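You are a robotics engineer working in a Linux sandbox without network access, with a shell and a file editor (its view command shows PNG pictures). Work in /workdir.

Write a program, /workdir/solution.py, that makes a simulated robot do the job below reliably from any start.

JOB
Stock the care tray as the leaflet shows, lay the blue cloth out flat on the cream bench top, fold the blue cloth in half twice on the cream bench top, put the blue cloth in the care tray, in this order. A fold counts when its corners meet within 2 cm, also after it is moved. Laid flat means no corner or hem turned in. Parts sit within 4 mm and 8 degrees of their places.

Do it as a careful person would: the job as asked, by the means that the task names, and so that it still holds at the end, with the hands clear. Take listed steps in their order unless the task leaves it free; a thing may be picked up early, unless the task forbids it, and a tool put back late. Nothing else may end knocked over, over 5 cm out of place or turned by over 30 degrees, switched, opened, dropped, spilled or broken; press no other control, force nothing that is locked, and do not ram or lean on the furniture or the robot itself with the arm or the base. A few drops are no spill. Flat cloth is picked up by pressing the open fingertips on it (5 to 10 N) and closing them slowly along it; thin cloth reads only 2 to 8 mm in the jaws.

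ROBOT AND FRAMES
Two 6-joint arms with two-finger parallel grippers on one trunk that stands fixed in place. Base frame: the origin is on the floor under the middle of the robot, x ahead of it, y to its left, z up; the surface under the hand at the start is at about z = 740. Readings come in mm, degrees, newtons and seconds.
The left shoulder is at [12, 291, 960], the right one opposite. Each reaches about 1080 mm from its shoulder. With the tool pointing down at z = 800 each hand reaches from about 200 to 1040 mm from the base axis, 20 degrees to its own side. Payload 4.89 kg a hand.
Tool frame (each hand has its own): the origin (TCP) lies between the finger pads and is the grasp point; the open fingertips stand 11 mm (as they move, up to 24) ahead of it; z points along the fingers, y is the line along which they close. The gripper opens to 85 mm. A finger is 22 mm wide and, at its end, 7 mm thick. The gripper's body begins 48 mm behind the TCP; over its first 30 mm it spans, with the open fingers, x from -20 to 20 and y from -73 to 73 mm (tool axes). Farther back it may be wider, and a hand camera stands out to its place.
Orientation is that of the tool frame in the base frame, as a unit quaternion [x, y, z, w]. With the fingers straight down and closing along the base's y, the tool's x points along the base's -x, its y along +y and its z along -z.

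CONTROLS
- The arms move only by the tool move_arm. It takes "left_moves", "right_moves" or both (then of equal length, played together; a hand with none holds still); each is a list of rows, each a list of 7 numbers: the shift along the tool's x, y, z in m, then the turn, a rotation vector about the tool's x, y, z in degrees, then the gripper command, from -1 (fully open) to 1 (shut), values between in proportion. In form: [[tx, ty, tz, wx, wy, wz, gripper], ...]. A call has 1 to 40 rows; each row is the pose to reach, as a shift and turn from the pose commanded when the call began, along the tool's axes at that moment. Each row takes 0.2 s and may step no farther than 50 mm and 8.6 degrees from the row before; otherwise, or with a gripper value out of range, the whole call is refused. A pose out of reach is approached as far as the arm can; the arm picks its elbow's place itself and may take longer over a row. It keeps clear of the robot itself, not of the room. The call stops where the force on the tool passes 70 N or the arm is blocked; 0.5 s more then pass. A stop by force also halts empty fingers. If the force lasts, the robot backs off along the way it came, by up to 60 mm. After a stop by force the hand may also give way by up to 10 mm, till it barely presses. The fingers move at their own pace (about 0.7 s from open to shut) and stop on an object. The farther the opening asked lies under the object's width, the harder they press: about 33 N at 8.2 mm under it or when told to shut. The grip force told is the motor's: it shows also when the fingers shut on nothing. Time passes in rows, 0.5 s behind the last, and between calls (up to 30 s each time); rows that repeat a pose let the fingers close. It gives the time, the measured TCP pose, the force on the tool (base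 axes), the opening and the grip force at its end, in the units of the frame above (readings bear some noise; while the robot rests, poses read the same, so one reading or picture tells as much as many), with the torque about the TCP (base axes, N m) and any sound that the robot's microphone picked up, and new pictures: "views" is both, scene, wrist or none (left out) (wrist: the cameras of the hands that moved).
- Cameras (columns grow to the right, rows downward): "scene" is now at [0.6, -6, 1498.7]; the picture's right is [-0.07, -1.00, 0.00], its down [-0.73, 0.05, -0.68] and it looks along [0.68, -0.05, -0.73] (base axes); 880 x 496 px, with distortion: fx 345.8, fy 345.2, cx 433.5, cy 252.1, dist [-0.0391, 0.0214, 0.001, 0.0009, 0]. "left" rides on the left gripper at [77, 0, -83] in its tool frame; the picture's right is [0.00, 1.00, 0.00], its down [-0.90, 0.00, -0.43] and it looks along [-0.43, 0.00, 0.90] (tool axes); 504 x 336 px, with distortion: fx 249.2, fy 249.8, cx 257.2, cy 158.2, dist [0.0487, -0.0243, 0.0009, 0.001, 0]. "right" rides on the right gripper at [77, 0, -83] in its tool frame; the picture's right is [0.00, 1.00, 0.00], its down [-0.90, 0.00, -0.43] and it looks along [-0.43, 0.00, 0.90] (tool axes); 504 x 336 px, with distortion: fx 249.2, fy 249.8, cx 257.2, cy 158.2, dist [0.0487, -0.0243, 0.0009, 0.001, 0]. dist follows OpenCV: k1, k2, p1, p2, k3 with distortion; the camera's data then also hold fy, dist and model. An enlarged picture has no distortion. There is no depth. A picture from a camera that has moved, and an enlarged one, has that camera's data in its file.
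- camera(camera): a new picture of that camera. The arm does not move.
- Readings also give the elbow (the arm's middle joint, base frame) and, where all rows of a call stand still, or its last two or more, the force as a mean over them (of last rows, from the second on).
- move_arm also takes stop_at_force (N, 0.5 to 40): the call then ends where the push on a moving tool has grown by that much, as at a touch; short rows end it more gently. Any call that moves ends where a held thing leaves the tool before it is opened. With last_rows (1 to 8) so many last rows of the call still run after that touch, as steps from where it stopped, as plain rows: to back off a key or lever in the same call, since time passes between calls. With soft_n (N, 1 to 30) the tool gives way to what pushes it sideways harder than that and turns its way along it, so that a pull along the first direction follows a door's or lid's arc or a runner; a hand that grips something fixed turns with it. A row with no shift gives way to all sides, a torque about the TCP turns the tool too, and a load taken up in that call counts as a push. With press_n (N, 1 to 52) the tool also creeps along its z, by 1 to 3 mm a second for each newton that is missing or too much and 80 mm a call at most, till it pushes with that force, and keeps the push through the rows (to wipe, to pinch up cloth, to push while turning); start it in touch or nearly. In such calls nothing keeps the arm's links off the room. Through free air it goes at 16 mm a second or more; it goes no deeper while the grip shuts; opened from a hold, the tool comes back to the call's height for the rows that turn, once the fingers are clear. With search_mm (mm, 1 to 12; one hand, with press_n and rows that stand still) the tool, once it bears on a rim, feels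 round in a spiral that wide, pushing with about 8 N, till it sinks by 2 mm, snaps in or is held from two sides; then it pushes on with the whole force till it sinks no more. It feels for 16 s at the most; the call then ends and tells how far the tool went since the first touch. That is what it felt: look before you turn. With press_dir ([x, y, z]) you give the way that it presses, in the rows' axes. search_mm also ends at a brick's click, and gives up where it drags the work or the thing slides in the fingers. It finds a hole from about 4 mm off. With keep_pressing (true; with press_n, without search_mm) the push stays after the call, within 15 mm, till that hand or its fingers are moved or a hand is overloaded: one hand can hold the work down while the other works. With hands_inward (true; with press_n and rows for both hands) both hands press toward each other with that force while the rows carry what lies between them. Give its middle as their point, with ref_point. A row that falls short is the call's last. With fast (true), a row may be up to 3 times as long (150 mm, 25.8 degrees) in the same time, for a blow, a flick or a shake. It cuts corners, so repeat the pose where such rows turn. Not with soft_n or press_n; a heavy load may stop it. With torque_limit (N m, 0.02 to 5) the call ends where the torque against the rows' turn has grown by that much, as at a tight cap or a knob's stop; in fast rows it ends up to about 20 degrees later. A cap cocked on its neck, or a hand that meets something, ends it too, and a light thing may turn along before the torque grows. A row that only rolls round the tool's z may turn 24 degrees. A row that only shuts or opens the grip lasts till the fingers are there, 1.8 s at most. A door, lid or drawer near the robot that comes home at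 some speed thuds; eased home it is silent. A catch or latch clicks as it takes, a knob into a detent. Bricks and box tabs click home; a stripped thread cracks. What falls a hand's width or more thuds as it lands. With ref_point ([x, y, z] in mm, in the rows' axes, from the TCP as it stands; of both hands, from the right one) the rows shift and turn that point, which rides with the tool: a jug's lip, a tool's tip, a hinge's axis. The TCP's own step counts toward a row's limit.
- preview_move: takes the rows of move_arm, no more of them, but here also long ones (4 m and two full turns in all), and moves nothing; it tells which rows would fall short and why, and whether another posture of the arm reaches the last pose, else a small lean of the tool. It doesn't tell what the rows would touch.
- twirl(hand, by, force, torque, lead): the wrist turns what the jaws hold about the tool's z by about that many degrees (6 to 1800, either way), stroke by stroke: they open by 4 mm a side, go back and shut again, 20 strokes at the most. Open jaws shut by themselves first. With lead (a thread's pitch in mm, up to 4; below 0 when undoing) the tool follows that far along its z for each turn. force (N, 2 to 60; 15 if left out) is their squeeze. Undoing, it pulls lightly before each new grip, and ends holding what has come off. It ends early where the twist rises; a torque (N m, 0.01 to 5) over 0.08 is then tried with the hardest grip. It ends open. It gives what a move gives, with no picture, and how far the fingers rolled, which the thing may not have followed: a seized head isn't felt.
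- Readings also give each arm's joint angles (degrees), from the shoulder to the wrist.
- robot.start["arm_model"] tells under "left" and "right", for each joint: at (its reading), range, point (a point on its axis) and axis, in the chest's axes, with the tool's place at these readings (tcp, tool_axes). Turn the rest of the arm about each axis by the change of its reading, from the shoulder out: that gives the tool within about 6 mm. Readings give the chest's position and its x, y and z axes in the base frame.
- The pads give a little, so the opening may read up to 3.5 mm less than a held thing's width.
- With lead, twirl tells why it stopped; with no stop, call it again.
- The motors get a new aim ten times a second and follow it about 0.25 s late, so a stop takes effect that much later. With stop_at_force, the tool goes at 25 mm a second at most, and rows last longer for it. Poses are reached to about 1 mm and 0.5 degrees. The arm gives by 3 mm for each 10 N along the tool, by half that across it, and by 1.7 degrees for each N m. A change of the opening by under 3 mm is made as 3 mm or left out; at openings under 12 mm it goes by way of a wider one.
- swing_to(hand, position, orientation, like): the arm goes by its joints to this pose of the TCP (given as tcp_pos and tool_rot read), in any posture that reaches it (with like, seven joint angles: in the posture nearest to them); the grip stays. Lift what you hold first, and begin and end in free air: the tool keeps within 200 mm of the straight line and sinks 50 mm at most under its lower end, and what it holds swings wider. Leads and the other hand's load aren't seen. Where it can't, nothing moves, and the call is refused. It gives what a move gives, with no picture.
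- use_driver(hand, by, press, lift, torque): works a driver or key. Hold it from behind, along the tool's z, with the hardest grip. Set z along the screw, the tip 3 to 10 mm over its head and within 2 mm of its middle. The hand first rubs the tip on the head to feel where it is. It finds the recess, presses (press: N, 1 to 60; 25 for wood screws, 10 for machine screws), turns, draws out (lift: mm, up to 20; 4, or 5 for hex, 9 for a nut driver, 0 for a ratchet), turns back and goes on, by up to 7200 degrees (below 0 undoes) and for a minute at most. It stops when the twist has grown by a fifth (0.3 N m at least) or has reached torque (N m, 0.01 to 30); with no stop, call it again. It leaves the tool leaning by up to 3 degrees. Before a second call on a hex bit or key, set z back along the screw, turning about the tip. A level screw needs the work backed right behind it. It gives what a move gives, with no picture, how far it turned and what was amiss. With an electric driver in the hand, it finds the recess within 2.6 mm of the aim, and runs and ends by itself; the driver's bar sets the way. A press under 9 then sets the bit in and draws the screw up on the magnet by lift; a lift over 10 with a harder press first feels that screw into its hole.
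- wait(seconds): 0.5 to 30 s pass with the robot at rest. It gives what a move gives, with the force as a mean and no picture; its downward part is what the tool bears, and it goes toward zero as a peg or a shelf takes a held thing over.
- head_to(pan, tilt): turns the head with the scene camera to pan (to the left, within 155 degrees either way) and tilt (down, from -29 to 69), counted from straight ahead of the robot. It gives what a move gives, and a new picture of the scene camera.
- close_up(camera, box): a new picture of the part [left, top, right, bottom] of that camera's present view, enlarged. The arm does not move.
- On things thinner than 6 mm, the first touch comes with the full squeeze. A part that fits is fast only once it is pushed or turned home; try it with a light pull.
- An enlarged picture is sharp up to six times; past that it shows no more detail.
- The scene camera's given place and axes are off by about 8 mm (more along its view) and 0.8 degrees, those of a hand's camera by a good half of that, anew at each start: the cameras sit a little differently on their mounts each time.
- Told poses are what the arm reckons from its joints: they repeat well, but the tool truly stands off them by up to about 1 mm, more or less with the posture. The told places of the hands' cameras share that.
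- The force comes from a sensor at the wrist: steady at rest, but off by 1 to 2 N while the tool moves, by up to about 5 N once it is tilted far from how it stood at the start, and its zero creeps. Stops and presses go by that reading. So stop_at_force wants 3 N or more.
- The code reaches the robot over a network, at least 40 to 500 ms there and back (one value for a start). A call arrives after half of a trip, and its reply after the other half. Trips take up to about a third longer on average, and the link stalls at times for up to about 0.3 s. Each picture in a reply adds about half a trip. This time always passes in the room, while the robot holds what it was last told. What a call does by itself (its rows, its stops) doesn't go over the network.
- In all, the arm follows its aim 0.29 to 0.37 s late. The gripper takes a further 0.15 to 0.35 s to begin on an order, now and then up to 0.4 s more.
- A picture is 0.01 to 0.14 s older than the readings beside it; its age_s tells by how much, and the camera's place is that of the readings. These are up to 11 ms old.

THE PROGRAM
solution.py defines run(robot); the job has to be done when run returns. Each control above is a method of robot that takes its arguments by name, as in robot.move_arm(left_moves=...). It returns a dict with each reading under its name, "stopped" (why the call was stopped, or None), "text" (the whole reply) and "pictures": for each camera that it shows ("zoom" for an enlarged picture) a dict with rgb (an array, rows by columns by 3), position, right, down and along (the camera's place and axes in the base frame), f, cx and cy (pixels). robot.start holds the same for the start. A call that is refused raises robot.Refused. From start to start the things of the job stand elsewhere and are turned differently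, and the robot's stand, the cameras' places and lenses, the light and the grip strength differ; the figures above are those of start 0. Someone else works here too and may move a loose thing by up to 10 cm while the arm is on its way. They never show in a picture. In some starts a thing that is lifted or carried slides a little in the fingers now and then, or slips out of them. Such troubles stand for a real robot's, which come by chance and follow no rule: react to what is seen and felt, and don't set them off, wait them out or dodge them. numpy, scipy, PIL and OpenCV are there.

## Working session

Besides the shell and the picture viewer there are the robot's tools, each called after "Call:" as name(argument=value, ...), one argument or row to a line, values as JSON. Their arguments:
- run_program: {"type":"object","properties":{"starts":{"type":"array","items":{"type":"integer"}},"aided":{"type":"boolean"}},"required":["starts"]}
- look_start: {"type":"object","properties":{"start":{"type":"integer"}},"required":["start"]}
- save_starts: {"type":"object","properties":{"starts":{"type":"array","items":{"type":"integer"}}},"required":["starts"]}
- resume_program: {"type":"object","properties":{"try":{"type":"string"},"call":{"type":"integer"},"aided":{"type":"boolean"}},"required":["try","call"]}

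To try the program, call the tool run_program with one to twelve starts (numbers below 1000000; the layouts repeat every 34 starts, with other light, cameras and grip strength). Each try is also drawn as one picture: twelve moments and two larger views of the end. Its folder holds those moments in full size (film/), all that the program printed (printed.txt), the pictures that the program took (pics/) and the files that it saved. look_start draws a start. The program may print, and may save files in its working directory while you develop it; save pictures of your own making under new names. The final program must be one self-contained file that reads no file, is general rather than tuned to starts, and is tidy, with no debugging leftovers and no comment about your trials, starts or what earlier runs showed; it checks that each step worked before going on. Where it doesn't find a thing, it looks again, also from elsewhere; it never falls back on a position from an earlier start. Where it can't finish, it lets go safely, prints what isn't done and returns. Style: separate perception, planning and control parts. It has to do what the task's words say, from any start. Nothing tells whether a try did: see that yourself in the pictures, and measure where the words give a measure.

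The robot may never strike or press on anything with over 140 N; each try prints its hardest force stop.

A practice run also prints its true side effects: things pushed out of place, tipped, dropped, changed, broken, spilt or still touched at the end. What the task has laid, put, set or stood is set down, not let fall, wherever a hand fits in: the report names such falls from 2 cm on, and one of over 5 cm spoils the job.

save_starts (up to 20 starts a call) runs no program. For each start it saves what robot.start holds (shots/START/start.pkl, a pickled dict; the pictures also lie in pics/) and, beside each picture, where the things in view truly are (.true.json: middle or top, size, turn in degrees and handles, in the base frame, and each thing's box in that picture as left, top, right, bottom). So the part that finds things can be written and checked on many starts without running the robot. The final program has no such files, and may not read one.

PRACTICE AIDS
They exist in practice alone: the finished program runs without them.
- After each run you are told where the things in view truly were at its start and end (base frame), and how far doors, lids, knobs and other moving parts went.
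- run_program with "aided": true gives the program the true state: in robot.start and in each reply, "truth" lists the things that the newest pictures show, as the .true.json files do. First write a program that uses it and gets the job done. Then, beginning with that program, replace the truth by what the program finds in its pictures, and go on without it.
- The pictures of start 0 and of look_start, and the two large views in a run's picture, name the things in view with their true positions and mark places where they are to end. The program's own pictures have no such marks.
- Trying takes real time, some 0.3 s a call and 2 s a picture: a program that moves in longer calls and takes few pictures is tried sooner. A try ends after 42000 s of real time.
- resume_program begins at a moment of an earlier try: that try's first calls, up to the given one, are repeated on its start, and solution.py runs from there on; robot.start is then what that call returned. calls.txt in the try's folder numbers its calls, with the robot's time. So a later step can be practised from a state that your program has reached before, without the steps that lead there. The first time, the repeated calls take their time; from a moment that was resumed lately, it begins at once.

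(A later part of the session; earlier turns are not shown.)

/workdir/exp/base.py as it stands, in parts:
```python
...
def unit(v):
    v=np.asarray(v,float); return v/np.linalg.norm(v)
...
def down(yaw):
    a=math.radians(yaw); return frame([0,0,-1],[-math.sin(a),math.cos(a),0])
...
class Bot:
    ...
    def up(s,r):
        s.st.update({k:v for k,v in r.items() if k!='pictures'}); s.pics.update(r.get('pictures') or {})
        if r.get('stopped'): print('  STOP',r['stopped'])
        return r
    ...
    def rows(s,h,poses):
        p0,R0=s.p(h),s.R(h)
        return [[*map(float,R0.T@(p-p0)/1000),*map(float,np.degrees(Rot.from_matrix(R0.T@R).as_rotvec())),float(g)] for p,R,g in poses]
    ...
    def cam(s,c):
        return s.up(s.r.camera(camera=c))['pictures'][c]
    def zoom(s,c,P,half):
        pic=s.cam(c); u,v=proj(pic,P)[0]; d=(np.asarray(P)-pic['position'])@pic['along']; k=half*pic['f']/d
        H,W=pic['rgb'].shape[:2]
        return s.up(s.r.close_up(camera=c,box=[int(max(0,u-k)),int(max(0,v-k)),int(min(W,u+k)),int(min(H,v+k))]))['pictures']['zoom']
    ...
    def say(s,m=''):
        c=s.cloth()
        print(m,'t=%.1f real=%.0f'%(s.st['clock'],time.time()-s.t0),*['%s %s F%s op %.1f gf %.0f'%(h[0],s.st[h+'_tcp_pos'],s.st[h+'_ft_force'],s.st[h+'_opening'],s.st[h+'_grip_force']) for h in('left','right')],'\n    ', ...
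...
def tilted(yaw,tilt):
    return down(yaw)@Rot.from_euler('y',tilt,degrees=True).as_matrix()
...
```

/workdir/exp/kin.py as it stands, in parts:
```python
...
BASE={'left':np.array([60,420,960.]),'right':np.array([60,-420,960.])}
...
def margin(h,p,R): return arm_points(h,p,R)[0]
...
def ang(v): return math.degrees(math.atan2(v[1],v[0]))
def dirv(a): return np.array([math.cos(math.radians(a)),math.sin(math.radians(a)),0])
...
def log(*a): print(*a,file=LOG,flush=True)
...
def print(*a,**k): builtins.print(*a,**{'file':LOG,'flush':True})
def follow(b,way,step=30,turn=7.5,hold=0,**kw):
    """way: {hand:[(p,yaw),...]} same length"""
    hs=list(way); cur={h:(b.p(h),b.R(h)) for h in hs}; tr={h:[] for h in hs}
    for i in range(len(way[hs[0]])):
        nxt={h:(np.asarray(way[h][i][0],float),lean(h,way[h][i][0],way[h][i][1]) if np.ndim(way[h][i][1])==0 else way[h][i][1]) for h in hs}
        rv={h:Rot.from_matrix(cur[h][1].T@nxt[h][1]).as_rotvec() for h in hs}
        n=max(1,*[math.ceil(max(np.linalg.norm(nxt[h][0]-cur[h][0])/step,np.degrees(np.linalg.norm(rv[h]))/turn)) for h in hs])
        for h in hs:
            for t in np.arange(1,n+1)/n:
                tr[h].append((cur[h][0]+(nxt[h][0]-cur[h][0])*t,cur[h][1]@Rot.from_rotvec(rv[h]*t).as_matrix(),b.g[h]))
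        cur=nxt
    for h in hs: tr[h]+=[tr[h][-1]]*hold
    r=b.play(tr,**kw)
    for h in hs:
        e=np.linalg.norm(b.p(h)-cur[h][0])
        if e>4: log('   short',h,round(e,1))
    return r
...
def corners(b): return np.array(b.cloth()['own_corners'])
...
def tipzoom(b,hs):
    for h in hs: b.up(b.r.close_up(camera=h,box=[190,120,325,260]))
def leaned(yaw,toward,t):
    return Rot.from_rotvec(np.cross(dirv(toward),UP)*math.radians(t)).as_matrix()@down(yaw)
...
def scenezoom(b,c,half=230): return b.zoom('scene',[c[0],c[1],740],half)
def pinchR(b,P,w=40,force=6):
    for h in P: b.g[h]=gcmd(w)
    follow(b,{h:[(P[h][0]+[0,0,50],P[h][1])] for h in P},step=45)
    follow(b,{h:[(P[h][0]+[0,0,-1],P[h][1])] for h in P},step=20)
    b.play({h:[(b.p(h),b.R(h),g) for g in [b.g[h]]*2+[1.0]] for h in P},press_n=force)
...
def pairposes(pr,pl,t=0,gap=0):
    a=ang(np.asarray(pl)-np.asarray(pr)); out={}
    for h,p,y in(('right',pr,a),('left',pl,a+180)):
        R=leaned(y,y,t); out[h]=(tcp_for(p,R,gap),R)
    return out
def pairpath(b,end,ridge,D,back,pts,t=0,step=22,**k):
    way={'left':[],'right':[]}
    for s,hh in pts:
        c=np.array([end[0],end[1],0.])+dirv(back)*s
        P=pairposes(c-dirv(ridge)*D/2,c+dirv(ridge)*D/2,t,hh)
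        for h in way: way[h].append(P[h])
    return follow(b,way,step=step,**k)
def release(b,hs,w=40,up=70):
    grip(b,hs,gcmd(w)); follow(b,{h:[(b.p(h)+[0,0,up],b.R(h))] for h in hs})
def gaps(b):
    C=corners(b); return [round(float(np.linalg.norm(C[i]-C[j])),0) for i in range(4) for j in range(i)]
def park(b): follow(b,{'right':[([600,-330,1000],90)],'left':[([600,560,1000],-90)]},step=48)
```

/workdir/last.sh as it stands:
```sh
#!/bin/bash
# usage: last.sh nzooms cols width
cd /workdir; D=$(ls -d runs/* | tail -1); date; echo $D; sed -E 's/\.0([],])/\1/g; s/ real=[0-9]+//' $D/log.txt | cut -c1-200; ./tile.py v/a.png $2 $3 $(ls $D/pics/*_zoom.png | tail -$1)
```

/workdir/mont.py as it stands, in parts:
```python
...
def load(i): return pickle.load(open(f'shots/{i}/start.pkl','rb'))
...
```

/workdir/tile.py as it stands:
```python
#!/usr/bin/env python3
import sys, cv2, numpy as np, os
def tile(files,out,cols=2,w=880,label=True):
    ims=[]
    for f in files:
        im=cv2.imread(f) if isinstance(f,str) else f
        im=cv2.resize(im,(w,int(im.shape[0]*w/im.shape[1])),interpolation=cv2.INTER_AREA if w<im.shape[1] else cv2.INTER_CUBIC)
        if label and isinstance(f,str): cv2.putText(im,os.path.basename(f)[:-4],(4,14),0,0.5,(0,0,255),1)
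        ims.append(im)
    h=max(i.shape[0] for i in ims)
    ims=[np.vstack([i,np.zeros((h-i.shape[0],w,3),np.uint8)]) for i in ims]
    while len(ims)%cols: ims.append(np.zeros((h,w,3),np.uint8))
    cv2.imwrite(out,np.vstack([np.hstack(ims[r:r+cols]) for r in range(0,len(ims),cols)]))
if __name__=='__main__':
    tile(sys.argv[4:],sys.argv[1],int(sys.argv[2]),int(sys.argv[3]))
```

View /workdir/v/a.png

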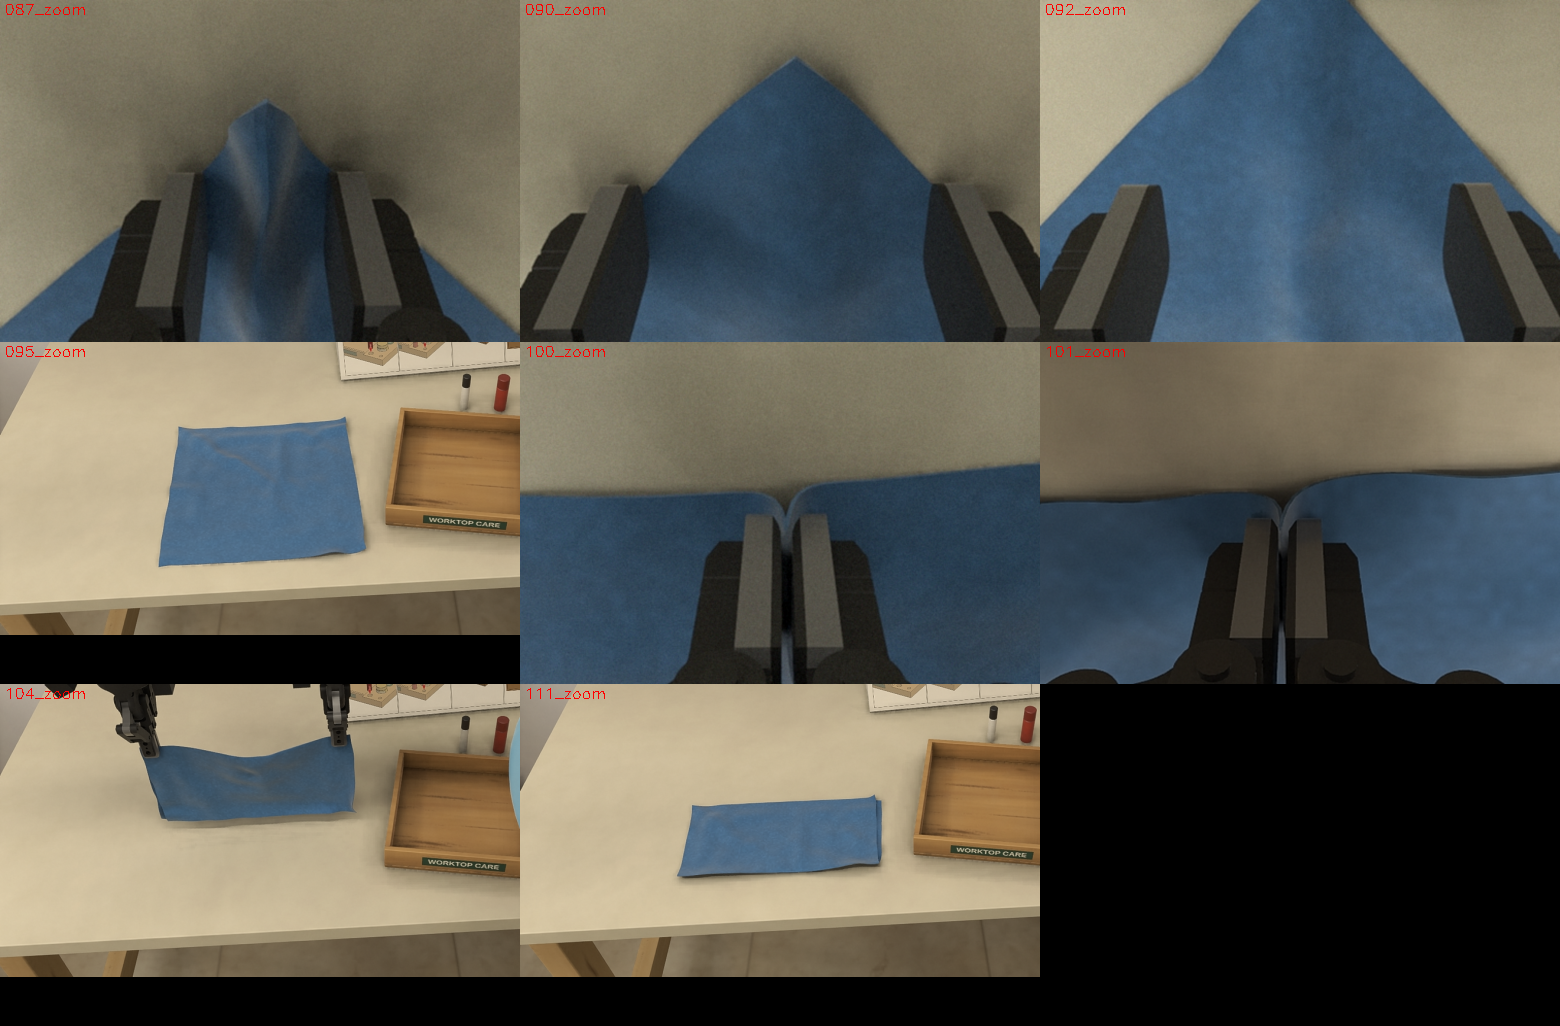

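```bash
cd /workdir && cat > exp/e7.py <<'EOF'
def run(robot):
    b=Bot(robot); b.cam('scene'); b.say()
    C=corners(b); hem=C.mean(0); v=unit((C[0]+C[3]-C[1]-C[2])*[1,1,0]); u=dirv(ang(v)-90)
    pl=hem-u*17; pr=hem-u*128; D=111+1
    pinchR(b,pairposes(pr,pl,14),w=40); b.say('pinch2'); tipzoom(b,['left','right'])
    c=(pr+pl)/2; rid=ang(u)
    pairpath(b,c,rid,D,rid-90,[(0,60),(0,165)],t=14,step=25,hold=3); scenezoom(b,c); b.say('hang2'); log(gaps(b))
    pairpath(b,[690,60],0,D,90,[(200,150),(150,110),(30,25),(0,4)],t=14); b.say('laid2')
    release(b,['left','right'],36); follow(b,{'right':[([500,-130,900],45)],'left':[([750,300,900],-135)]},step=48); park(b); scenezoom(b,[690,130],150); b.say('fold2'); log(gaps(b))
EOF
cat exp/base.py exp/kin.py exp/e7.py > solution.py; tail -2 runs/009_start12/calls.txt
```

```text
87 155.0 s camera
88 155.6 s close_up
```

Call:
resume_program(
  try="009_start12",
  call=88,
  aided=true,
)

```text
start 12: the program ran to its end; ended at 184 s after 16 calls; force stops 0; side effects: none; picture: runs/010_start12/film.png
truly, at the start (base frame, mm): care tray middle [716.0, -210.0, 760.0], turned -100.0 degrees; worktop oil bottle middle [566.0, -492.0, 793.0], turned 49.0 degrees; wood soap bottle middle [714.0, -458.0, 789.0], turned -42.0 degrees; beeswax jar middle [818.0, -490.0, 766.0], turned 66.0 degrees; touch-up stick middle [884.0, -255.0, 775.0], turned 49.0 degrees; touch-up pen middle [889.0, -192.0, 776.0], turned -90.0 degrees; blue cloth middle [691.0, 133.0, 760.0], its own corners [[640.0, 230.0, 745.0], [685.0, 139.0, 741.0], [811.0, 82.0, 741.0], [640.0, 160.0, 781.0]], 19% lying open; cream bench top top [930.0, -50.0, 740.0], turned -90.0 degrees; care tray top [724.0, -165.0, 746.0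], turned -100.0 degrees
truly, at the end (base frame, mm): care tray middle [716.0, -210.0, 760.0], turned -100.0 degrees; worktop oil bottle middle [566.0, -492.0, 793.0], turned 49.0 degrees; wood soap bottle middle [714.0, -458.0, 789.0], turned -42.0 degrees; beeswax jar middle [818.0, -490.0, 766.0], turned 66.0 degrees; touch-up stick middle [884.0, -255.0, 775.0], turned 49.0 degrees; touch-up pen middle [889.0, -192.0, 776.0], turned -90.0 degrees; blue cloth middle [716.0, 225.0, 759.0], its own corners [[788.0, 247.0, 741.0], [761.0, 192.0, 740.0], [777.0, 227.0, 741.0], [772.0, 228.0, 742.0]], 19% lying open; cream bench top top [930.0, -50.0, 740.0], turned -90.0 degrees; care tray top [724.0, -165.0, 746.0], turned -100.0 degrees
```

```bash
cd /workdir && ./last.sh 4 2 640; tail -1 runs/010_start12/calls.txt
```

```text
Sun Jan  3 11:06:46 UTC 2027
runs/010_start12
 t=155.6 l [599.8, 559.4, 999.9] F[0.3, -0.2, 0.4] op 36.1 gf 0 r [599.6, -330.2, 998.9] F[-0.3, -0.3, 0.1] op 36.1 gf 0 
     ([[752, 309, 747], [752, 17, 753], [744, 7, 745], [749, 298, 743]], 0.5, 754.0)
pinch2 t=167.7 l [734.3, 158.1, 767.7] F[1.2, -0.5, 5.9] op 4.4 gf 11 r [620.9, 159, 767.2] F[-1, -0.8, 5.7] op 2.8 gf 9 
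     ([[759, 291, 747], [752, 38, 753], [745, 25, 746], [753, 285, 744]], 0.45, 760.0)
hang2 t=171.7 l [732.8, 158.1, 928.6] F[0.9, 0.4, 0.2] op 2.8 gf 7 r [619.6, 157.9, 927.6] F[0.6, 0.5, -0.6] op 2.8 gf 9 
     ([[763, 181, 779], [753, 116, 789], [758, 139, 780], [750, 161, 771]], 0.08, 921.0)
[67, 42, 25, 25, 49, 25]
   short left 231.5
   short right 247.6
laid2 t=174.4 l [744.6, 237.8, 918.2] F[-0.8, 0.7, 0.4] op 2.8 gf 6 r [632.8, 259.7, 916.3] F[1.8, -0.6, -0.2] op 2.8 gf 9 
     ([[778, 251, 768], [765, 208, 774], [770, 227, 768], [763, 239, 760]], 0.08, 910.0)
fold2 t=182.8 l [599.5, 559.9, 1001.2] F[0.7, 0.1, 0.2] op 35.6 gf 0 r [600.2, -330, 1000.3] F[-0.4, 0.1, -0.2] op 36.1 gf 0 
     ([[788, 247, 741], [761, 192, 740], [777, 227, 741], [772, 228, 742]], 0.19, 832.0)
[61, 23, 38, 25, 38, 5]
104 183.5 s close_up
```

View /workdir/v/a.png

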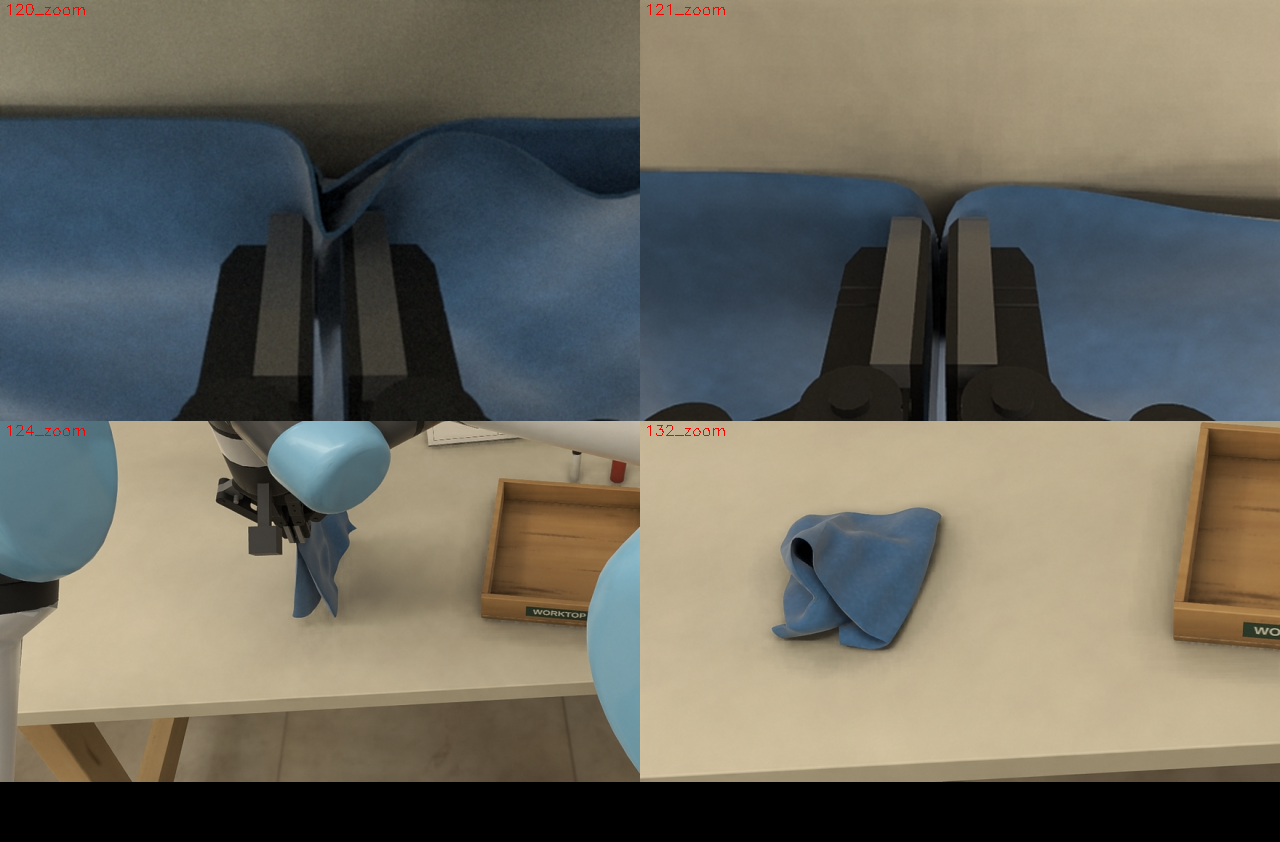

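```bash
cd /workdir && tail -18 runs/010_start12/calls.txt; ls runs/010_start12; cat runs/010_start12/printed.txt | head; python3 - <<'EOF'
import pickle,numpy as np
s=pickle.load(open('shots/12/start.pkl','rb'))
print(s.keys()); print(s['arm_model'])
EOF
```

```text
87 155.0 s camera
88 155.6 s close_up
89 156.1 s camera
90 159.7 s move_arm
91 161.4 s move_arm
92 167.7 s move_arm
93 168.0 s close_up
94 168.4 s close_up
95 171.7 s move_arm
96 171.9 s camera
97 172.4 s close_up
98 174.4 s move_arm
99 176.1 s move_arm
100 177.5 s move_arm
101 180.5 s move_arm
102 182.8 s move_arm
103 183.1 s camera
104 183.5 s close_up
calls.txt
film
film.png
log.txt
pics
printed.txt
solution.py
dict_keys(['stopped', 'text', 'clock', 'left_tcp_pos', 'left_tool_rot', 'left_ft_force', 'left_torque', 'left_opening', 'left_grip_force', 'left_joint angles', 'left_elbow', 'right_tcp_pos', 'right_tool_rot', 'right_ft_force', 'right_torque', 'right_opening', 'right_grip_force', 'right_joint angles', 'right_elbow', 'chest position', 'chest axes', 'head pan, tilt', 'pictures', 'arm_model'])
{'left': {'at': [15.5, 16.97, 0.0, 90.39, 107.42, 89.99, 15.53], 'range': [[-170.0, 170.0], [-95.0, 112.0], [0.0, 0.0], [2.0, 164.0], [-66.0, 273.0], [-170.0, 170.0], [-175.0, 175.0]], 'point': [[60.0, 420.0, 0.0], [23.1, 287.0, 0.0], [23.1, 287.0, 0.0], [177.6, 380.1, 406.5], [538.2, 280.2, 289.6], [504.3, 157.8, 289.6], [600.8, 131.0, 189.7]], 'axis': [[0.0, 0.0, -1.0], [0.2672, 0.9637, 0.0], [0.0, 0.0, 0.0], [0.2672, 0.9637, 0.0], [-0.2672, -0.9637, 0.0], [0.9637, -0.2672, 0.0012], [-0.0011, 0.0006, 1.0]], 'slides': [False, False, False, False, False, False, False], 'tcp': [600.9, 130.9, 47.7], 'tool_axes': [[-1.0, -0.0006, -0.0011], [-0.0006, 1.0, -0.0006], [0.0011, -0.0006, -1.0]]}, 'right': {'at': [-9.3, 14.06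, 0.0, 93.43, 107.56, 90.08, -9.31], 'range': [[-170.0, 170.0], [-95.0, 112.0], [0.0, 0.0], [2.0, 164.0], [-66.0, 273.0], [-170.0, 170.0], [-175.0, 175.0]], 'point': [[60.0, -420.0, 0.0], [82.3, -283.8, 0.0], [82.3, -283.8, 0.0], [163.0, -429.8, 412.3], [532.0, -490.2, 294.5], [552.5, -364.9, 294.5], [651.3, -381.2, 194.6]], 'axis': [[0.0, 0.0, 1.0], [0.1616, 0.9869, 0.0], [0.0, 0.0, 0.0], [0.1616, 0.9869, 0.0], [-0.1616, -0.9869, 0.0], [-0.9869, 0.1616, -0.0013], [0.001, -0.0016, -1.0]], 'slides': [False, False, False, False, False, False, False], 'tcp': [651.5, -381.4, 52.6], 'tool_axes': [[-1.0, -0.0003, -0.001], [-0.0003, 1.0, -0.0016], [0.001, -0.0016, -1.0]]}}
```

View /workdir/runs/010_start12/film.png

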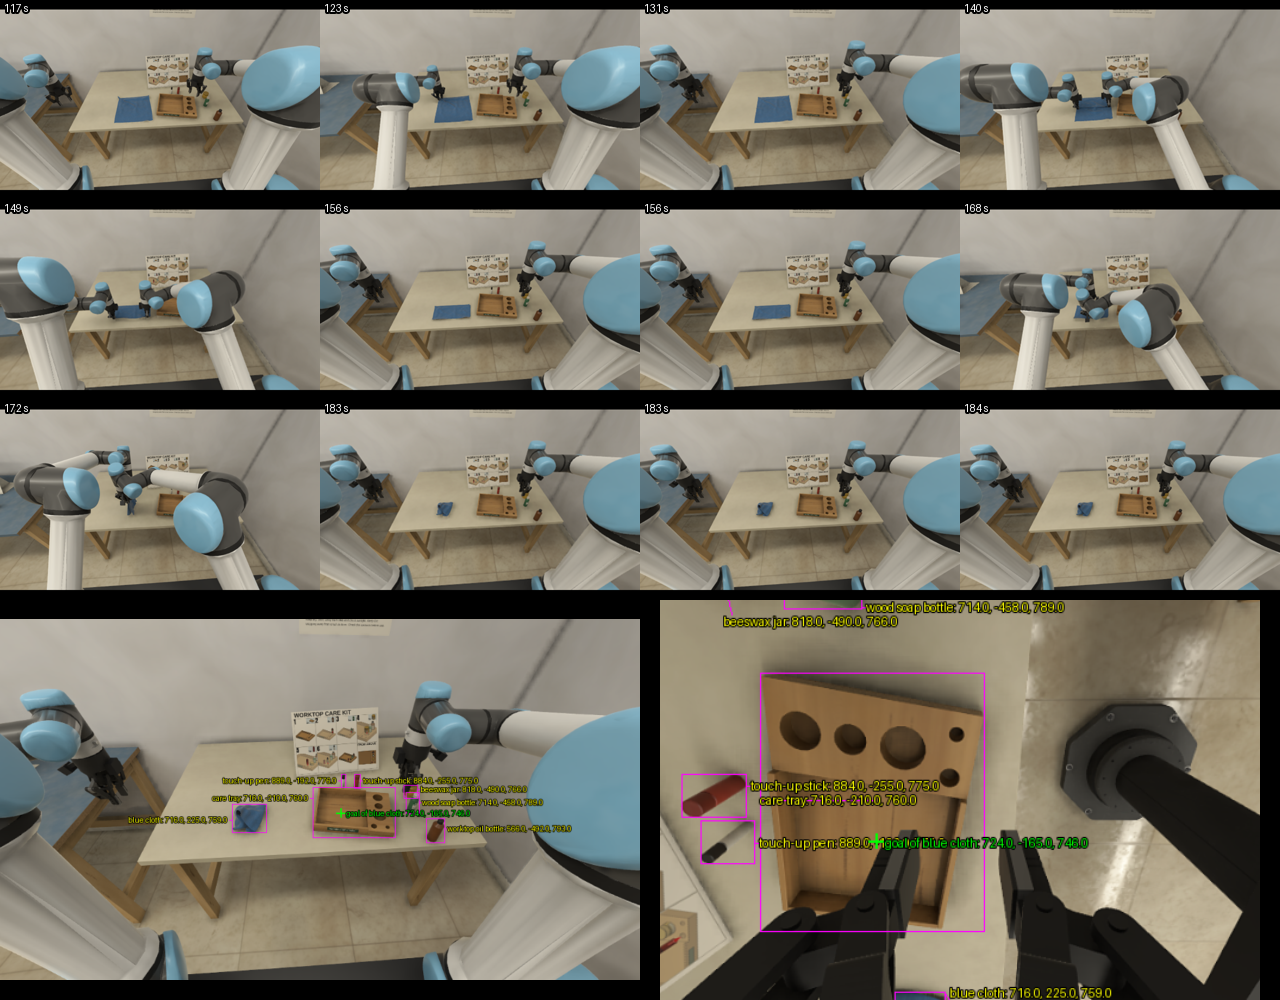

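```bash
cd /workdir && sed -i "s/if e>4: log('   short',h,round(e,1))/if e>4: log('   short',h,round(e,1),r['text'][:300] if e>12 else '')/" exp/kin.py && cat > exp/e7.py <<'EOF'
def run(robot):
    b=Bot(robot); b.cam('scene'); b.say()
    C=corners(b); hem=C.mean(0); v=unit((C[0]+C[3]-C[1]-C[2])*[1,1,0]); u=dirv(ang(v)-90)
    pl=hem-u*15; pr=hem-u*128; D=113+2
    pinchR(b,pairposes(pr,pl,14),w=40); b.say('pinch2'); log(b.st['left_joint angles'],b.st['right_joint angles'])
    c=(pr+pl)/2; rid=ang(u)
    pairpath(b,c,rid,D,rid-90,[(0,60),(0,165)],t=14,step=25,hold=1); b.say('hang2'); log(gaps(b))
    pairpath(b,[620,200],60,D,-30,[(220,160),(210,145)],t=14); scenezoom(b,[760,110]);  b.say('hang2'); log(gaps(b))
    pairpath(b,[620,200],60,D,-30,[(150,110),(30,25),(0,4)],t=14); b.say('laid2'); tipzoom(b,['left','right'])
    release(b,['left','right'],36); follow(b,{'right':[([500,-130,900],45)],'left':[([750,400,900],-115)]},step=48); park(b); scenezoom(b,[690,160],130); b.say('fold2'); log(gaps(b))
EOF
cat exp/base.py exp/kin.py exp/e7.py > solution.py
```

```text
(no output)
```

Call:
resume_program(
  try="009_start12",
  call=88,
  aided=true,
)

```text
start 12: the program ran to its end; ended at 189 s after 17 calls; force stops 0; side effects: none; picture: runs/011_start12/film.png
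truly, at the start (base frame, mm): care tray middle [716.0, -210.0, 760.0], turned -100.0 degrees; worktop oil bottle middle [566.0, -492.0, 793.0], turned 49.0 degrees; wood soap bottle middle [714.0, -458.0, 789.0], turned -42.0 degrees; beeswax jar middle [818.0, -490.0, 766.0], turned 66.0 degrees; touch-up stick middle [884.0, -255.0, 775.0], turned 49.0 degrees; touch-up pen middle [889.0, -192.0, 776.0], turned -90.0 degrees; blue cloth middle [691.0, 133.0, 760.0], its own corners [[640.0, 230.0, 745.0], [685.0, 139.0, 741.0], [811.0, 82.0, 741.0], [640.0, 160.0, 781.0]], 19% lying open; cream bench top top [930.0, -50.0, 740.0], turned -90.0 degrees; care tray top [724.0, -165.0, 746.0], turned -100.0 degrees
truly, at the end (base frame, mm): care tray middle [716.0, -210.0, 760.0], turned -100.0 degrees; worktop oil bottle middle [566.0, -492.0, 793.0], turned 49.0 degrees; wood soap bottle middle [714.0, -458.0, 789.0], turned -42.0 degrees; beeswax jar middle [818.0, -490.0, 766.0], turned 66.0 degrees; touch-up stick middle [884.0, -255.0, 775.0], turned 49.0 degrees; touch-up pen middle [889.0, -192.0, 776.0], turned -90.0 degrees; blue cloth middle [669.0, 177.0, 746.0], its own corners [[754.0, 198.0, 741.0], [763.0, 213.0, 750.0], [770.0, 198.0, 743.0], [759.0, 185.0, 741.0]], 27% lying open; cream bench top top [930.0, -50.0, 740.0], turned -90.0 degrees; care tray top [724.0, -165.0, 746.0], turned -100.0 degrees
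```

```bash
cd /workdir && ./last.sh 4 2 640; tail -1 runs/011_start12/calls.txt
```

```text
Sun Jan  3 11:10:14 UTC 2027
runs/011_start12
 t=155.6 l [599.8, 559.4, 999.9] F[0.3, -0.2, 0.4] op 36.1 gf 0 r [599.6, -330.2, 998.9] F[-0.3, -0.3, 0.1] op 36.1 gf 0 
     ([[752, 309, 747], [752, 17, 753], [744, 7, 745], [749, 298, 743]], 0.5, 754.0)
pinch2 t=167.7 l [735.5, 157.6, 767.4] F[-0.3, 0.6, 7.2] op 3.2 gf 9 r [621.2, 159.1, 767.3] F[-0.2, -1.3, 5.7] op 2.1 gf 5 
     ([[753, 290, 748], [760, 42, 751], [753, 29, 745], [749, 287, 745]], 0.45, 761.0)
[9.8, 51.6, 0, 68.8, 106.5, 87.6, -170.6] [39.1, 53.3, 0, 72.8, 137.1, 99.2, 38.6]
hang2 t=170.4 l [735.4, 158.3, 928.5] F[0, 0.6, 0.2] op 3.2 gf 9 r [619.5, 157.9, 927.6] F[0.7, 0, -0.5] op 2.1 gf 6 
     ([[754, 180, 779], [764, 153, 789], [751, 163, 771], [749, 171, 772]], 0.1, 921.0)
[30, 19, 24, 12, 29, 8]
hang2 t=173.7 l [831.2, 145.2, 911.3] F[0.8, -0.9, 0.7] op 3.2 gf 9 r [772.2, 44.5, 910.7] F[0.9, 1.8, -0.4] op 2.1 gf 5 
     ([[819, 171, 760], [852, 165, 770], [838, 158, 752], [829, 158, 754]], 0.09, 903.0)
[35, 24, 24, 17, 29, 9]
   short left 4.2 
laid2 t=178.8 l [650.3, 250.4, 774] F[1.2, -1.2, 9.4] op 3.7 gf 32 r [591.2, 149.3, 770.8] F[2.2, 2.8, 1.1] op 2.1 gf 5 
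     ([[754, 200, 741], [764, 215, 750], [770, 199, 743], [759, 186, 741]], 0.25, 768.0)
   short left 4.6 
fold2 t=188.3 l [598.9, 561.1, 998.8] F[0.4, 1, 0.1] op 35.6 gf 0 r [600.7, -329.8, 1000.1] F[-0.6, 0.5, -0.1] op 36.1 gf 0 
     ([[754, 198, 741], [763, 213, 750], [770, 198, 743], [759, 185, 741]], 0.27, 769.0)
[20, 16, 18, 14, 30, 17]
105 189.1 s close_up
```

View /workdir/v/a.png

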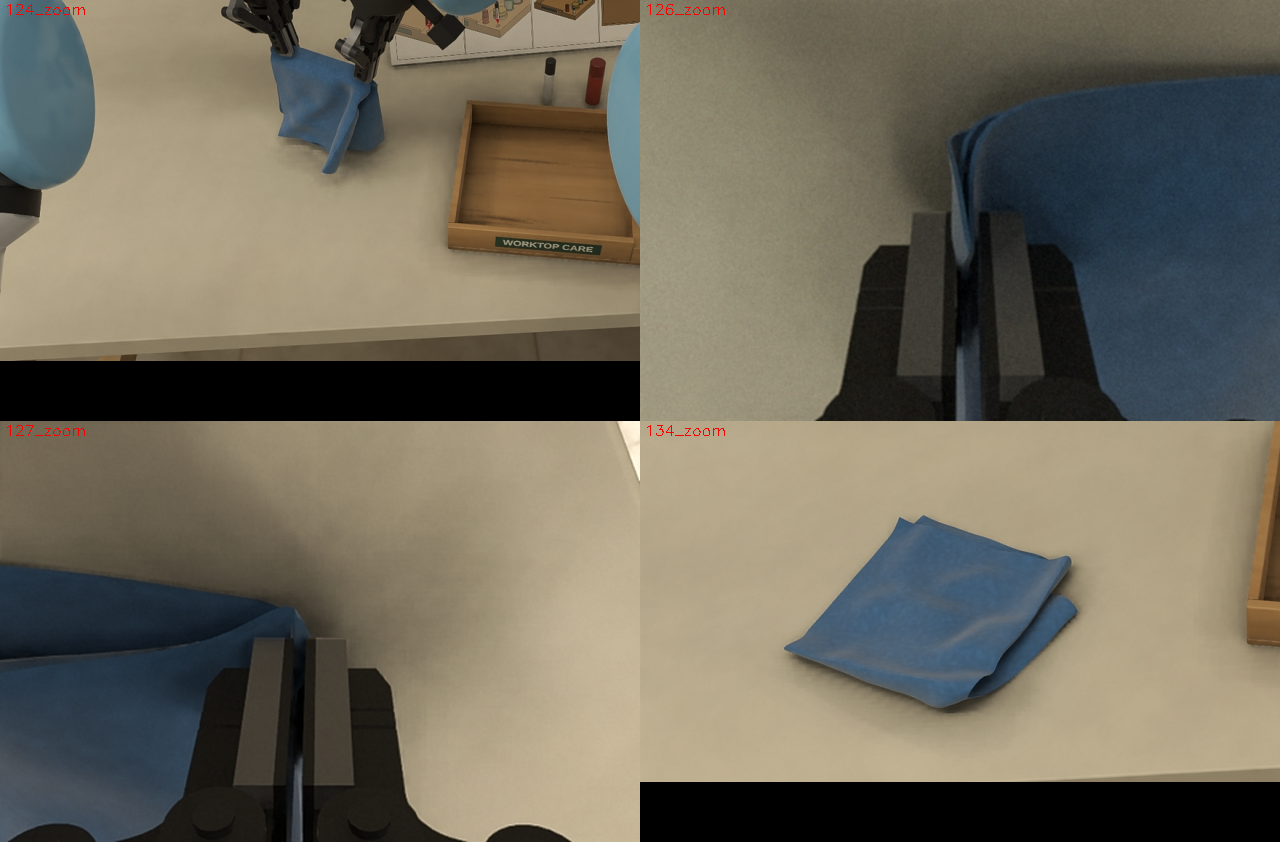

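```bash
cd /workdir && cat > exp/e8.py <<'EOF'
import json
def camto(b,h,c,H,yaw,tilt=0):
    R=tilted(yaw,tilt); sight=R@unit([-0.2,0,0.98])
    p=np.asarray(c,float)-sight*H-R@[77,0,-83]
    if margin(h,p,R)<10: return False
    follow(b,{h:[(p,R)]},step=48); return True
def run(robot):
    b=Bot(robot); out=[]
    follow(b,{'right':[([450,-480,1080],0)],'left':[([450,520,1080],0)]},step=48)
    r=b.up(robot.head_to(pan=-10,tilt=48)); T={t['name']:t for t in b.st['truth'] if 'centre' in t}
    out.append(('scene',r['pictures']['scene']))
    tr=T['care tray']; c=np.array(tr['centre']); blk=c+dirv(tr['yaw'])*100+[0,0,18]
    out.append(('sz',b.zoom('scene',c+[60,-80,0],330)))
    for h in('right','left'):
        for yaw,tilt,H in[(0,0,260),(80,0,260),(-80,0,260),(0,-15,330),(30,15,230)]:
            if camto(b,h,blk,H,yaw,tilt):
                out.append((f'tray {h} full',b.cam(h),b.p(h),b.R(h))); out.append((f'tray {h} zoom',b.zoom(h,blk,125),b.p(h),b.R(h)))
        if h=='right':
            for n in['worktop oil bottle','wood soap bottle','beeswax jar','touch-up stick','touch-up pen']:
                if n not in T: continue
                p=np.array(T[n]['centre'])
                for yaw,tilt,H in[(0,0,270),(0,-25,290)]:
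                    if camto(b,h,p,H,ang(p-BASE[h]),tilt): out.append((n,b.zoom(h,p,70),b.p(h),b.R(h)))
        follow(b,{h:[([450,-480 if h=='right' else 520,1080],0)]},step=48)
    pickle.dump((T,out),open('data.pkl','wb'))
    rng=np.random.default_rng(int(c[0])); S=[]
    for i in range(70):
        cen=np.array([rng.uniform(550,780),rng.uniform(-150,250),rng.uniform(780,950)]); a=rng.uniform(0,150); D=rng.uniform(70,160); t=rng.uniform(0,12)
        P={'right':(cen-dirv(a)*D/2,leaned(a,a,t)),'left':(cen+dirv(a)*D/2,leaned(a+180,a+180,t))}
        tr={}
        for h,sg in(('right',-1),('left',1)):
            p,R=P[h]; Rm=down(a/2 if h=='right' else (a-180)/2)
            tr[h]=[(p+dirv(a)*sg*200,Rm,0.0),(p+dirv(a)*sg*120,R,0.0)]+[(p+dirv(a)*sg*k,R,0.0) for k in(60,40,30,20,10,0)]
        try: r=robot.preview_move(**{h+'_moves':b.rows(h,tr[h]) for h in tr}); S.append((tr,{k:v for k,v in r.items() if k!='pictures'}))
        except Exception as e: S.append((tr,{'text':'EXC '+str(e)}))
    pickle.dump(S,open('prev.pkl','wb'))
EOF
cat exp/base.py exp/kin.py exp/e8.py > solution.py
```

```text
(no output)
```

Call:
run_program(
  starts=[0,5,12,20],
  aided=true,
)

```text
start 0: the program ran to its end; ended at 63 s after 123 calls; force stops 0; side effects: none; picture: runs/012_start0/film.png
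truly, at the start (base frame, mm): care tray middle [657.0, -250.0, 760.0], turned -94.0 degrees; worktop oil bottle middle [721.0, -503.0, 793.0], turned 64.0 degrees; wood soap bottle middle [525.0, -538.0, 789.0], turned -122.0 degrees; beeswax jar middle [616.0, -499.0, 766.0], turned 174.0 degrees; touch-up stick middle [866.0, -277.0, 775.0], turned 145.0 degrees; touch-up pen middle [886.0, -156.0, 776.0], turned -83.0 degrees; blue cloth middle [673.0, 76.0, 758.0], its own corners [[610.0, 171.0, 741.0], [649.0, 75.0, 741.0], [789.0, 17.0, 741.0], [631.0, 72.0, 782.0]], 20% lying open; cream bench top top [880.0, -100.0, 740.0], turned -90.0 degrees; care tray top [661.0, -204.0, 746.0], turned -94.0 degrees
truly, at the end (base frame, mm): care tray middle [657.0, -250.0, 760.0], turned -94.0 degrees; worktop oil bottle middle [721.0, -503.0, 793.0], turned 64.0 degrees; wood soap bottle middle [525.0, -538.0, 789.0], turned -122.0 degrees; beeswax jar middle [616.0, -499.0, 766.0], turned 174.0 degrees; touch-up stick middle [866.0, -277.0, 775.0], turned 145.0 degrees; touch-up pen middle [886.0, -156.0, 776.0], turned -83.0 degrees; blue cloth middle [673.0, 76.0, 758.0], its own corners [[610.0, 171.0, 741.0], [649.0, 75.0, 741.0], [789.0, 17.0, 741.0], [631.0, 72.0, 782.0]], 20% lying open; cream bench top top [880.0, -100.0, 740.0], turned -90.0 degrees; care tray top [661.0, -204.0, 746.0], turned -94.0 degrees

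start 5: the program ran to its end; ended at 74 s after 143 calls; force stops 0; side effects: none; picture: runs/012_start5/film.png
truly, at the start (base frame, mm): care tray middle [641.0, -109.0, 760.0], turned 94.0 degrees; worktop oil bottle middle [837.0, -325.0, 793.0], turned 130.0 degrees; wood soap bottle middle [842.0, -204.0, 789.0], turned 120.0 degrees; beeswax jar middle [608.0, -474.0, 766.0], turned 176.0 degrees; touch-up stick middle [729.0, -373.0, 775.0], turned 6.0 degrees; touch-up pen middle [857.0, 44.0, 776.0], turned -121.0 degrees; blue cloth middle [648.0, 224.0, 760.0], its own corners [[657.0, 347.0, 743.0], [669.0, 245.0, 741.0], [715.0, 99.0, 741.0], [623.0, 270.0, 785.0]], 20% lying open; cream bench top top [880.0, 50.0, 740.0], turned -90.0 degrees; care tray top [644.0, -155.0, 746.0], turned 94.0 degrees; care kit leaflet middle [1036.0, -197.0, 873.0], turned -104.0 degrees
truly, at the end (base frame, mm): care tray middle [641.0, -109.0, 760.0], turned 94.0 degrees; worktop oil bottle middle [837.0, -325.0, 793.0], turned 130.0 degrees; wood soap bottle middle [842.0, -204.0, 789.0], turned 120.0 degrees; beeswax jar middle [608.0, -474.0, 766.0], turned 176.0 degrees; touch-up stick middle [729.0, -373.0, 775.0], turned 6.0 degrees; touch-up pen middle [857.0, 44.0, 776.0], turned -121.0 degrees; blue cloth middle [648.0, 224.0, 760.0], its own corners [[657.0, 347.0, 743.0], [669.0, 245.0, 741.0], [715.0, 99.0, 741.0], [623.0, 270.0, 785.0]], 20% lying open; cream bench top top [880.0, 50.0, 740.0], turned -90.0 degrees; care tray top [644.0, -155.0, 746.0], turned 94.0 degrees

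start 12: the program ran to its end; ended at 82 s after 123 calls; force stops 0; side effects: none; picture: runs/012_start12/film.png
truly, at the start (base frame, mm): care tray middle [716.0, -210.0, 760.0], turned -100.0 degrees; worktop oil bottle middle [566.0, -492.0, 793.0], turned 49.0 degrees; wood soap bottle middle [714.0, -458.0, 789.0], turned -42.0 degrees; beeswax jar middle [818.0, -490.0, 766.0], turned 66.0 degrees; touch-up stick middle [884.0, -255.0, 775.0], turned 49.0 degrees; touch-up pen middle [889.0, -192.0, 776.0], turned -90.0 degrees; blue cloth middle [691.0, 133.0, 760.0], its own corners [[640.0, 230.0, 745.0], [685.0, 139.0, 741.0], [811.0, 82.0, 741.0], [640.0, 160.0, 781.0]], 19% lying open; cream bench top top [930.0, -50.0, 740.0], turned -90.0 degrees; care tray top [724.0, -165.0, 746.0], turned -100.0 degrees
truly, at the end (base frame, mm): care tray middle [716.0, -210.0, 760.0], turned -100.0 degrees; worktop oil bottle middle [566.0, -492.0, 793.0], turned 49.0 degrees; wood soap bottle middle [714.0, -458.0, 789.0], turned -42.0 degrees; beeswax jar middle [818.0, -490.0, 766.0], turned 66.0 degrees; touch-up stick middle [884.0, -255.0, 775.0], turned 49.0 degrees; touch-up pen middle [889.0, -192.0, 776.0], turned -90.0 degrees; blue cloth middle [691.0, 133.0, 760.0], its own corners [[640.0, 230.0, 745.0], [685.0, 139.0, 741.0], [811.0, 82.0, 741.0], [640.0, 160.0, 781.0]], 19% lying open; cream bench top top [930.0, -50.0, 740.0], turned -90.0 degrees; care tray top [724.0, -165.0, 746.0], turned -100.0 degrees

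start 20: the program ran to its end; ended at 73 s after 128 calls; force stops 0; side effects: none; picture: runs/012_start20/film.png
truly, at the start (base frame, mm): care tray middle [668.0, -93.0, 760.0], turned -86.0 degrees; worktop oil bottle middle [775.0, -347.0, 793.0], turned 77.0 degrees; wood soap bottle middle [661.0, -421.0, 789.0], turned -62.0 degrees; beeswax jar middle [866.0, -207.0, 766.0], turned -35.0 degrees; touch-up stick middle [926.0, -28.0, 775.0], turned 29.0 degrees; touch-up pen middle [842.0, -16.0, 776.0], turned -116.0 degrees; blue cloth middle [706.0, 282.0, 758.0], its own corners [[662.0, 395.0, 742.0], [666.0, 292.0, 741.0], [807.0, 206.0, 741.0], [695.0, 300.0, 788.0]], 20% lying open; cream bench top top [880.0, 100.0, 740.0], turned -90.0 degrees; care tray top [664.0, -47.0, 746.0], turned -86.0 degrees
truly, at the end (base frame, mm): care tray middle [668.0, -93.0, 760.0], turned -86.0 degrees; worktop oil bottle middle [775.0, -347.0, 793.0], turned 77.0 degrees; wood soap bottle middle [661.0, -421.0, 789.0], turned -62.0 degrees; beeswax jar middle [866.0, -207.0, 766.0], turned -35.0 degrees; touch-up stick middle [926.0, -28.0, 775.0], turned 29.0 degrees; touch-up pen middle [842.0, -16.0, 776.0], turned -116.0 degrees; blue cloth middle [706.0, 282.0, 758.0], its own corners [[662.0, 395.0, 742.0], [666.0, 292.0, 741.0], [807.0, 206.0, 741.0], [695.0, 300.0, 788.0]], 20% lying open; cream bench top top [880.0, 100.0, 740.0], turned -90.0 degrees; care tray top [664.0, -47.0, 746.0], turned -86.0 degrees
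```

```bash
cd /workdir; python3 - <<'EOF'
import pickle,numpy as np,cv2
from tile import tile
T,out=pickle.load(open('runs/012_start20/data.pkl','rb'))
print([o[0] for o in out])
ims=[o[1]['rgb'][:,:,::-1].copy() for o in out if not o[0].startswith(('tray','scene','sz'))]
tile(ims,'v/a.png',5,330)
ims=[o[1]['rgb'][:,:,::-1].copy() for o in out if o[0].startswith('tray right zoom')]+[out[1][1]['rgb'][:,:,::-1].copy()]
tile(ims,'v/b.png',3,540)
S=pickle.load(open('runs/012_start20/prev.pkl','rb'))
for tr,r in S[:6]: print(r.keys(), r['text'][:700],'\n')
EOF
```

```text
['scene', 'sz', 'tray right full', 'tray right zoom', 'tray right full', 'tray right zoom', 'tray right full', 'tray right zoom', 'tray right full', 'tray right zoom', 'tray right full', 'tray right zoom', 'worktop oil bottle', 'worktop oil bottle', 'wood soap bottle', 'wood soap bottle', 'beeswax jar', 'beeswax jar', 'touch-up stick', 'touch-up pen', 'tray left full', 'tray left zoom', 'tray left full', 'tray left zoom']
dict_keys(['stopped', 'text', 'left hand would fall short', 'truth']) left hand would fall short: row 1 (row 1: joint 3 at its end (1 is at the shoulder); short by 10.0 mm and 1.0 degrees; another posture of the arm reaches the last pose) 

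dict_keys(['stopped', 'text', 'every row is in reach', 'truth']) every row is in reach 

dict_keys(['stopped', 'text', 'left hand would fall short', 'truth']) left hand would fall short: row 1 (row 1: joint 3 at its end (1 is at the shoulder); short by 4.0 mm and 0.0 degrees; another posture of the arm reaches the last pose) 

dict_keys(['stopped', 'text', 'left hand would fall short', 'truth']) left hand would fall short: row 1, 2, 3 (row 1: joint 3 at its end (1 is at the shoulder); short by 126.0 mm and 15.0 degrees; another posture of the arm reaches the last pose) 

dict_keys(['stopped', 'text', 'every row is in reach', 'truth']) every row is in reach 

dict_keys(['stopped', 'text', 'every row is in reach', 'truth']) every row is in reach 
```

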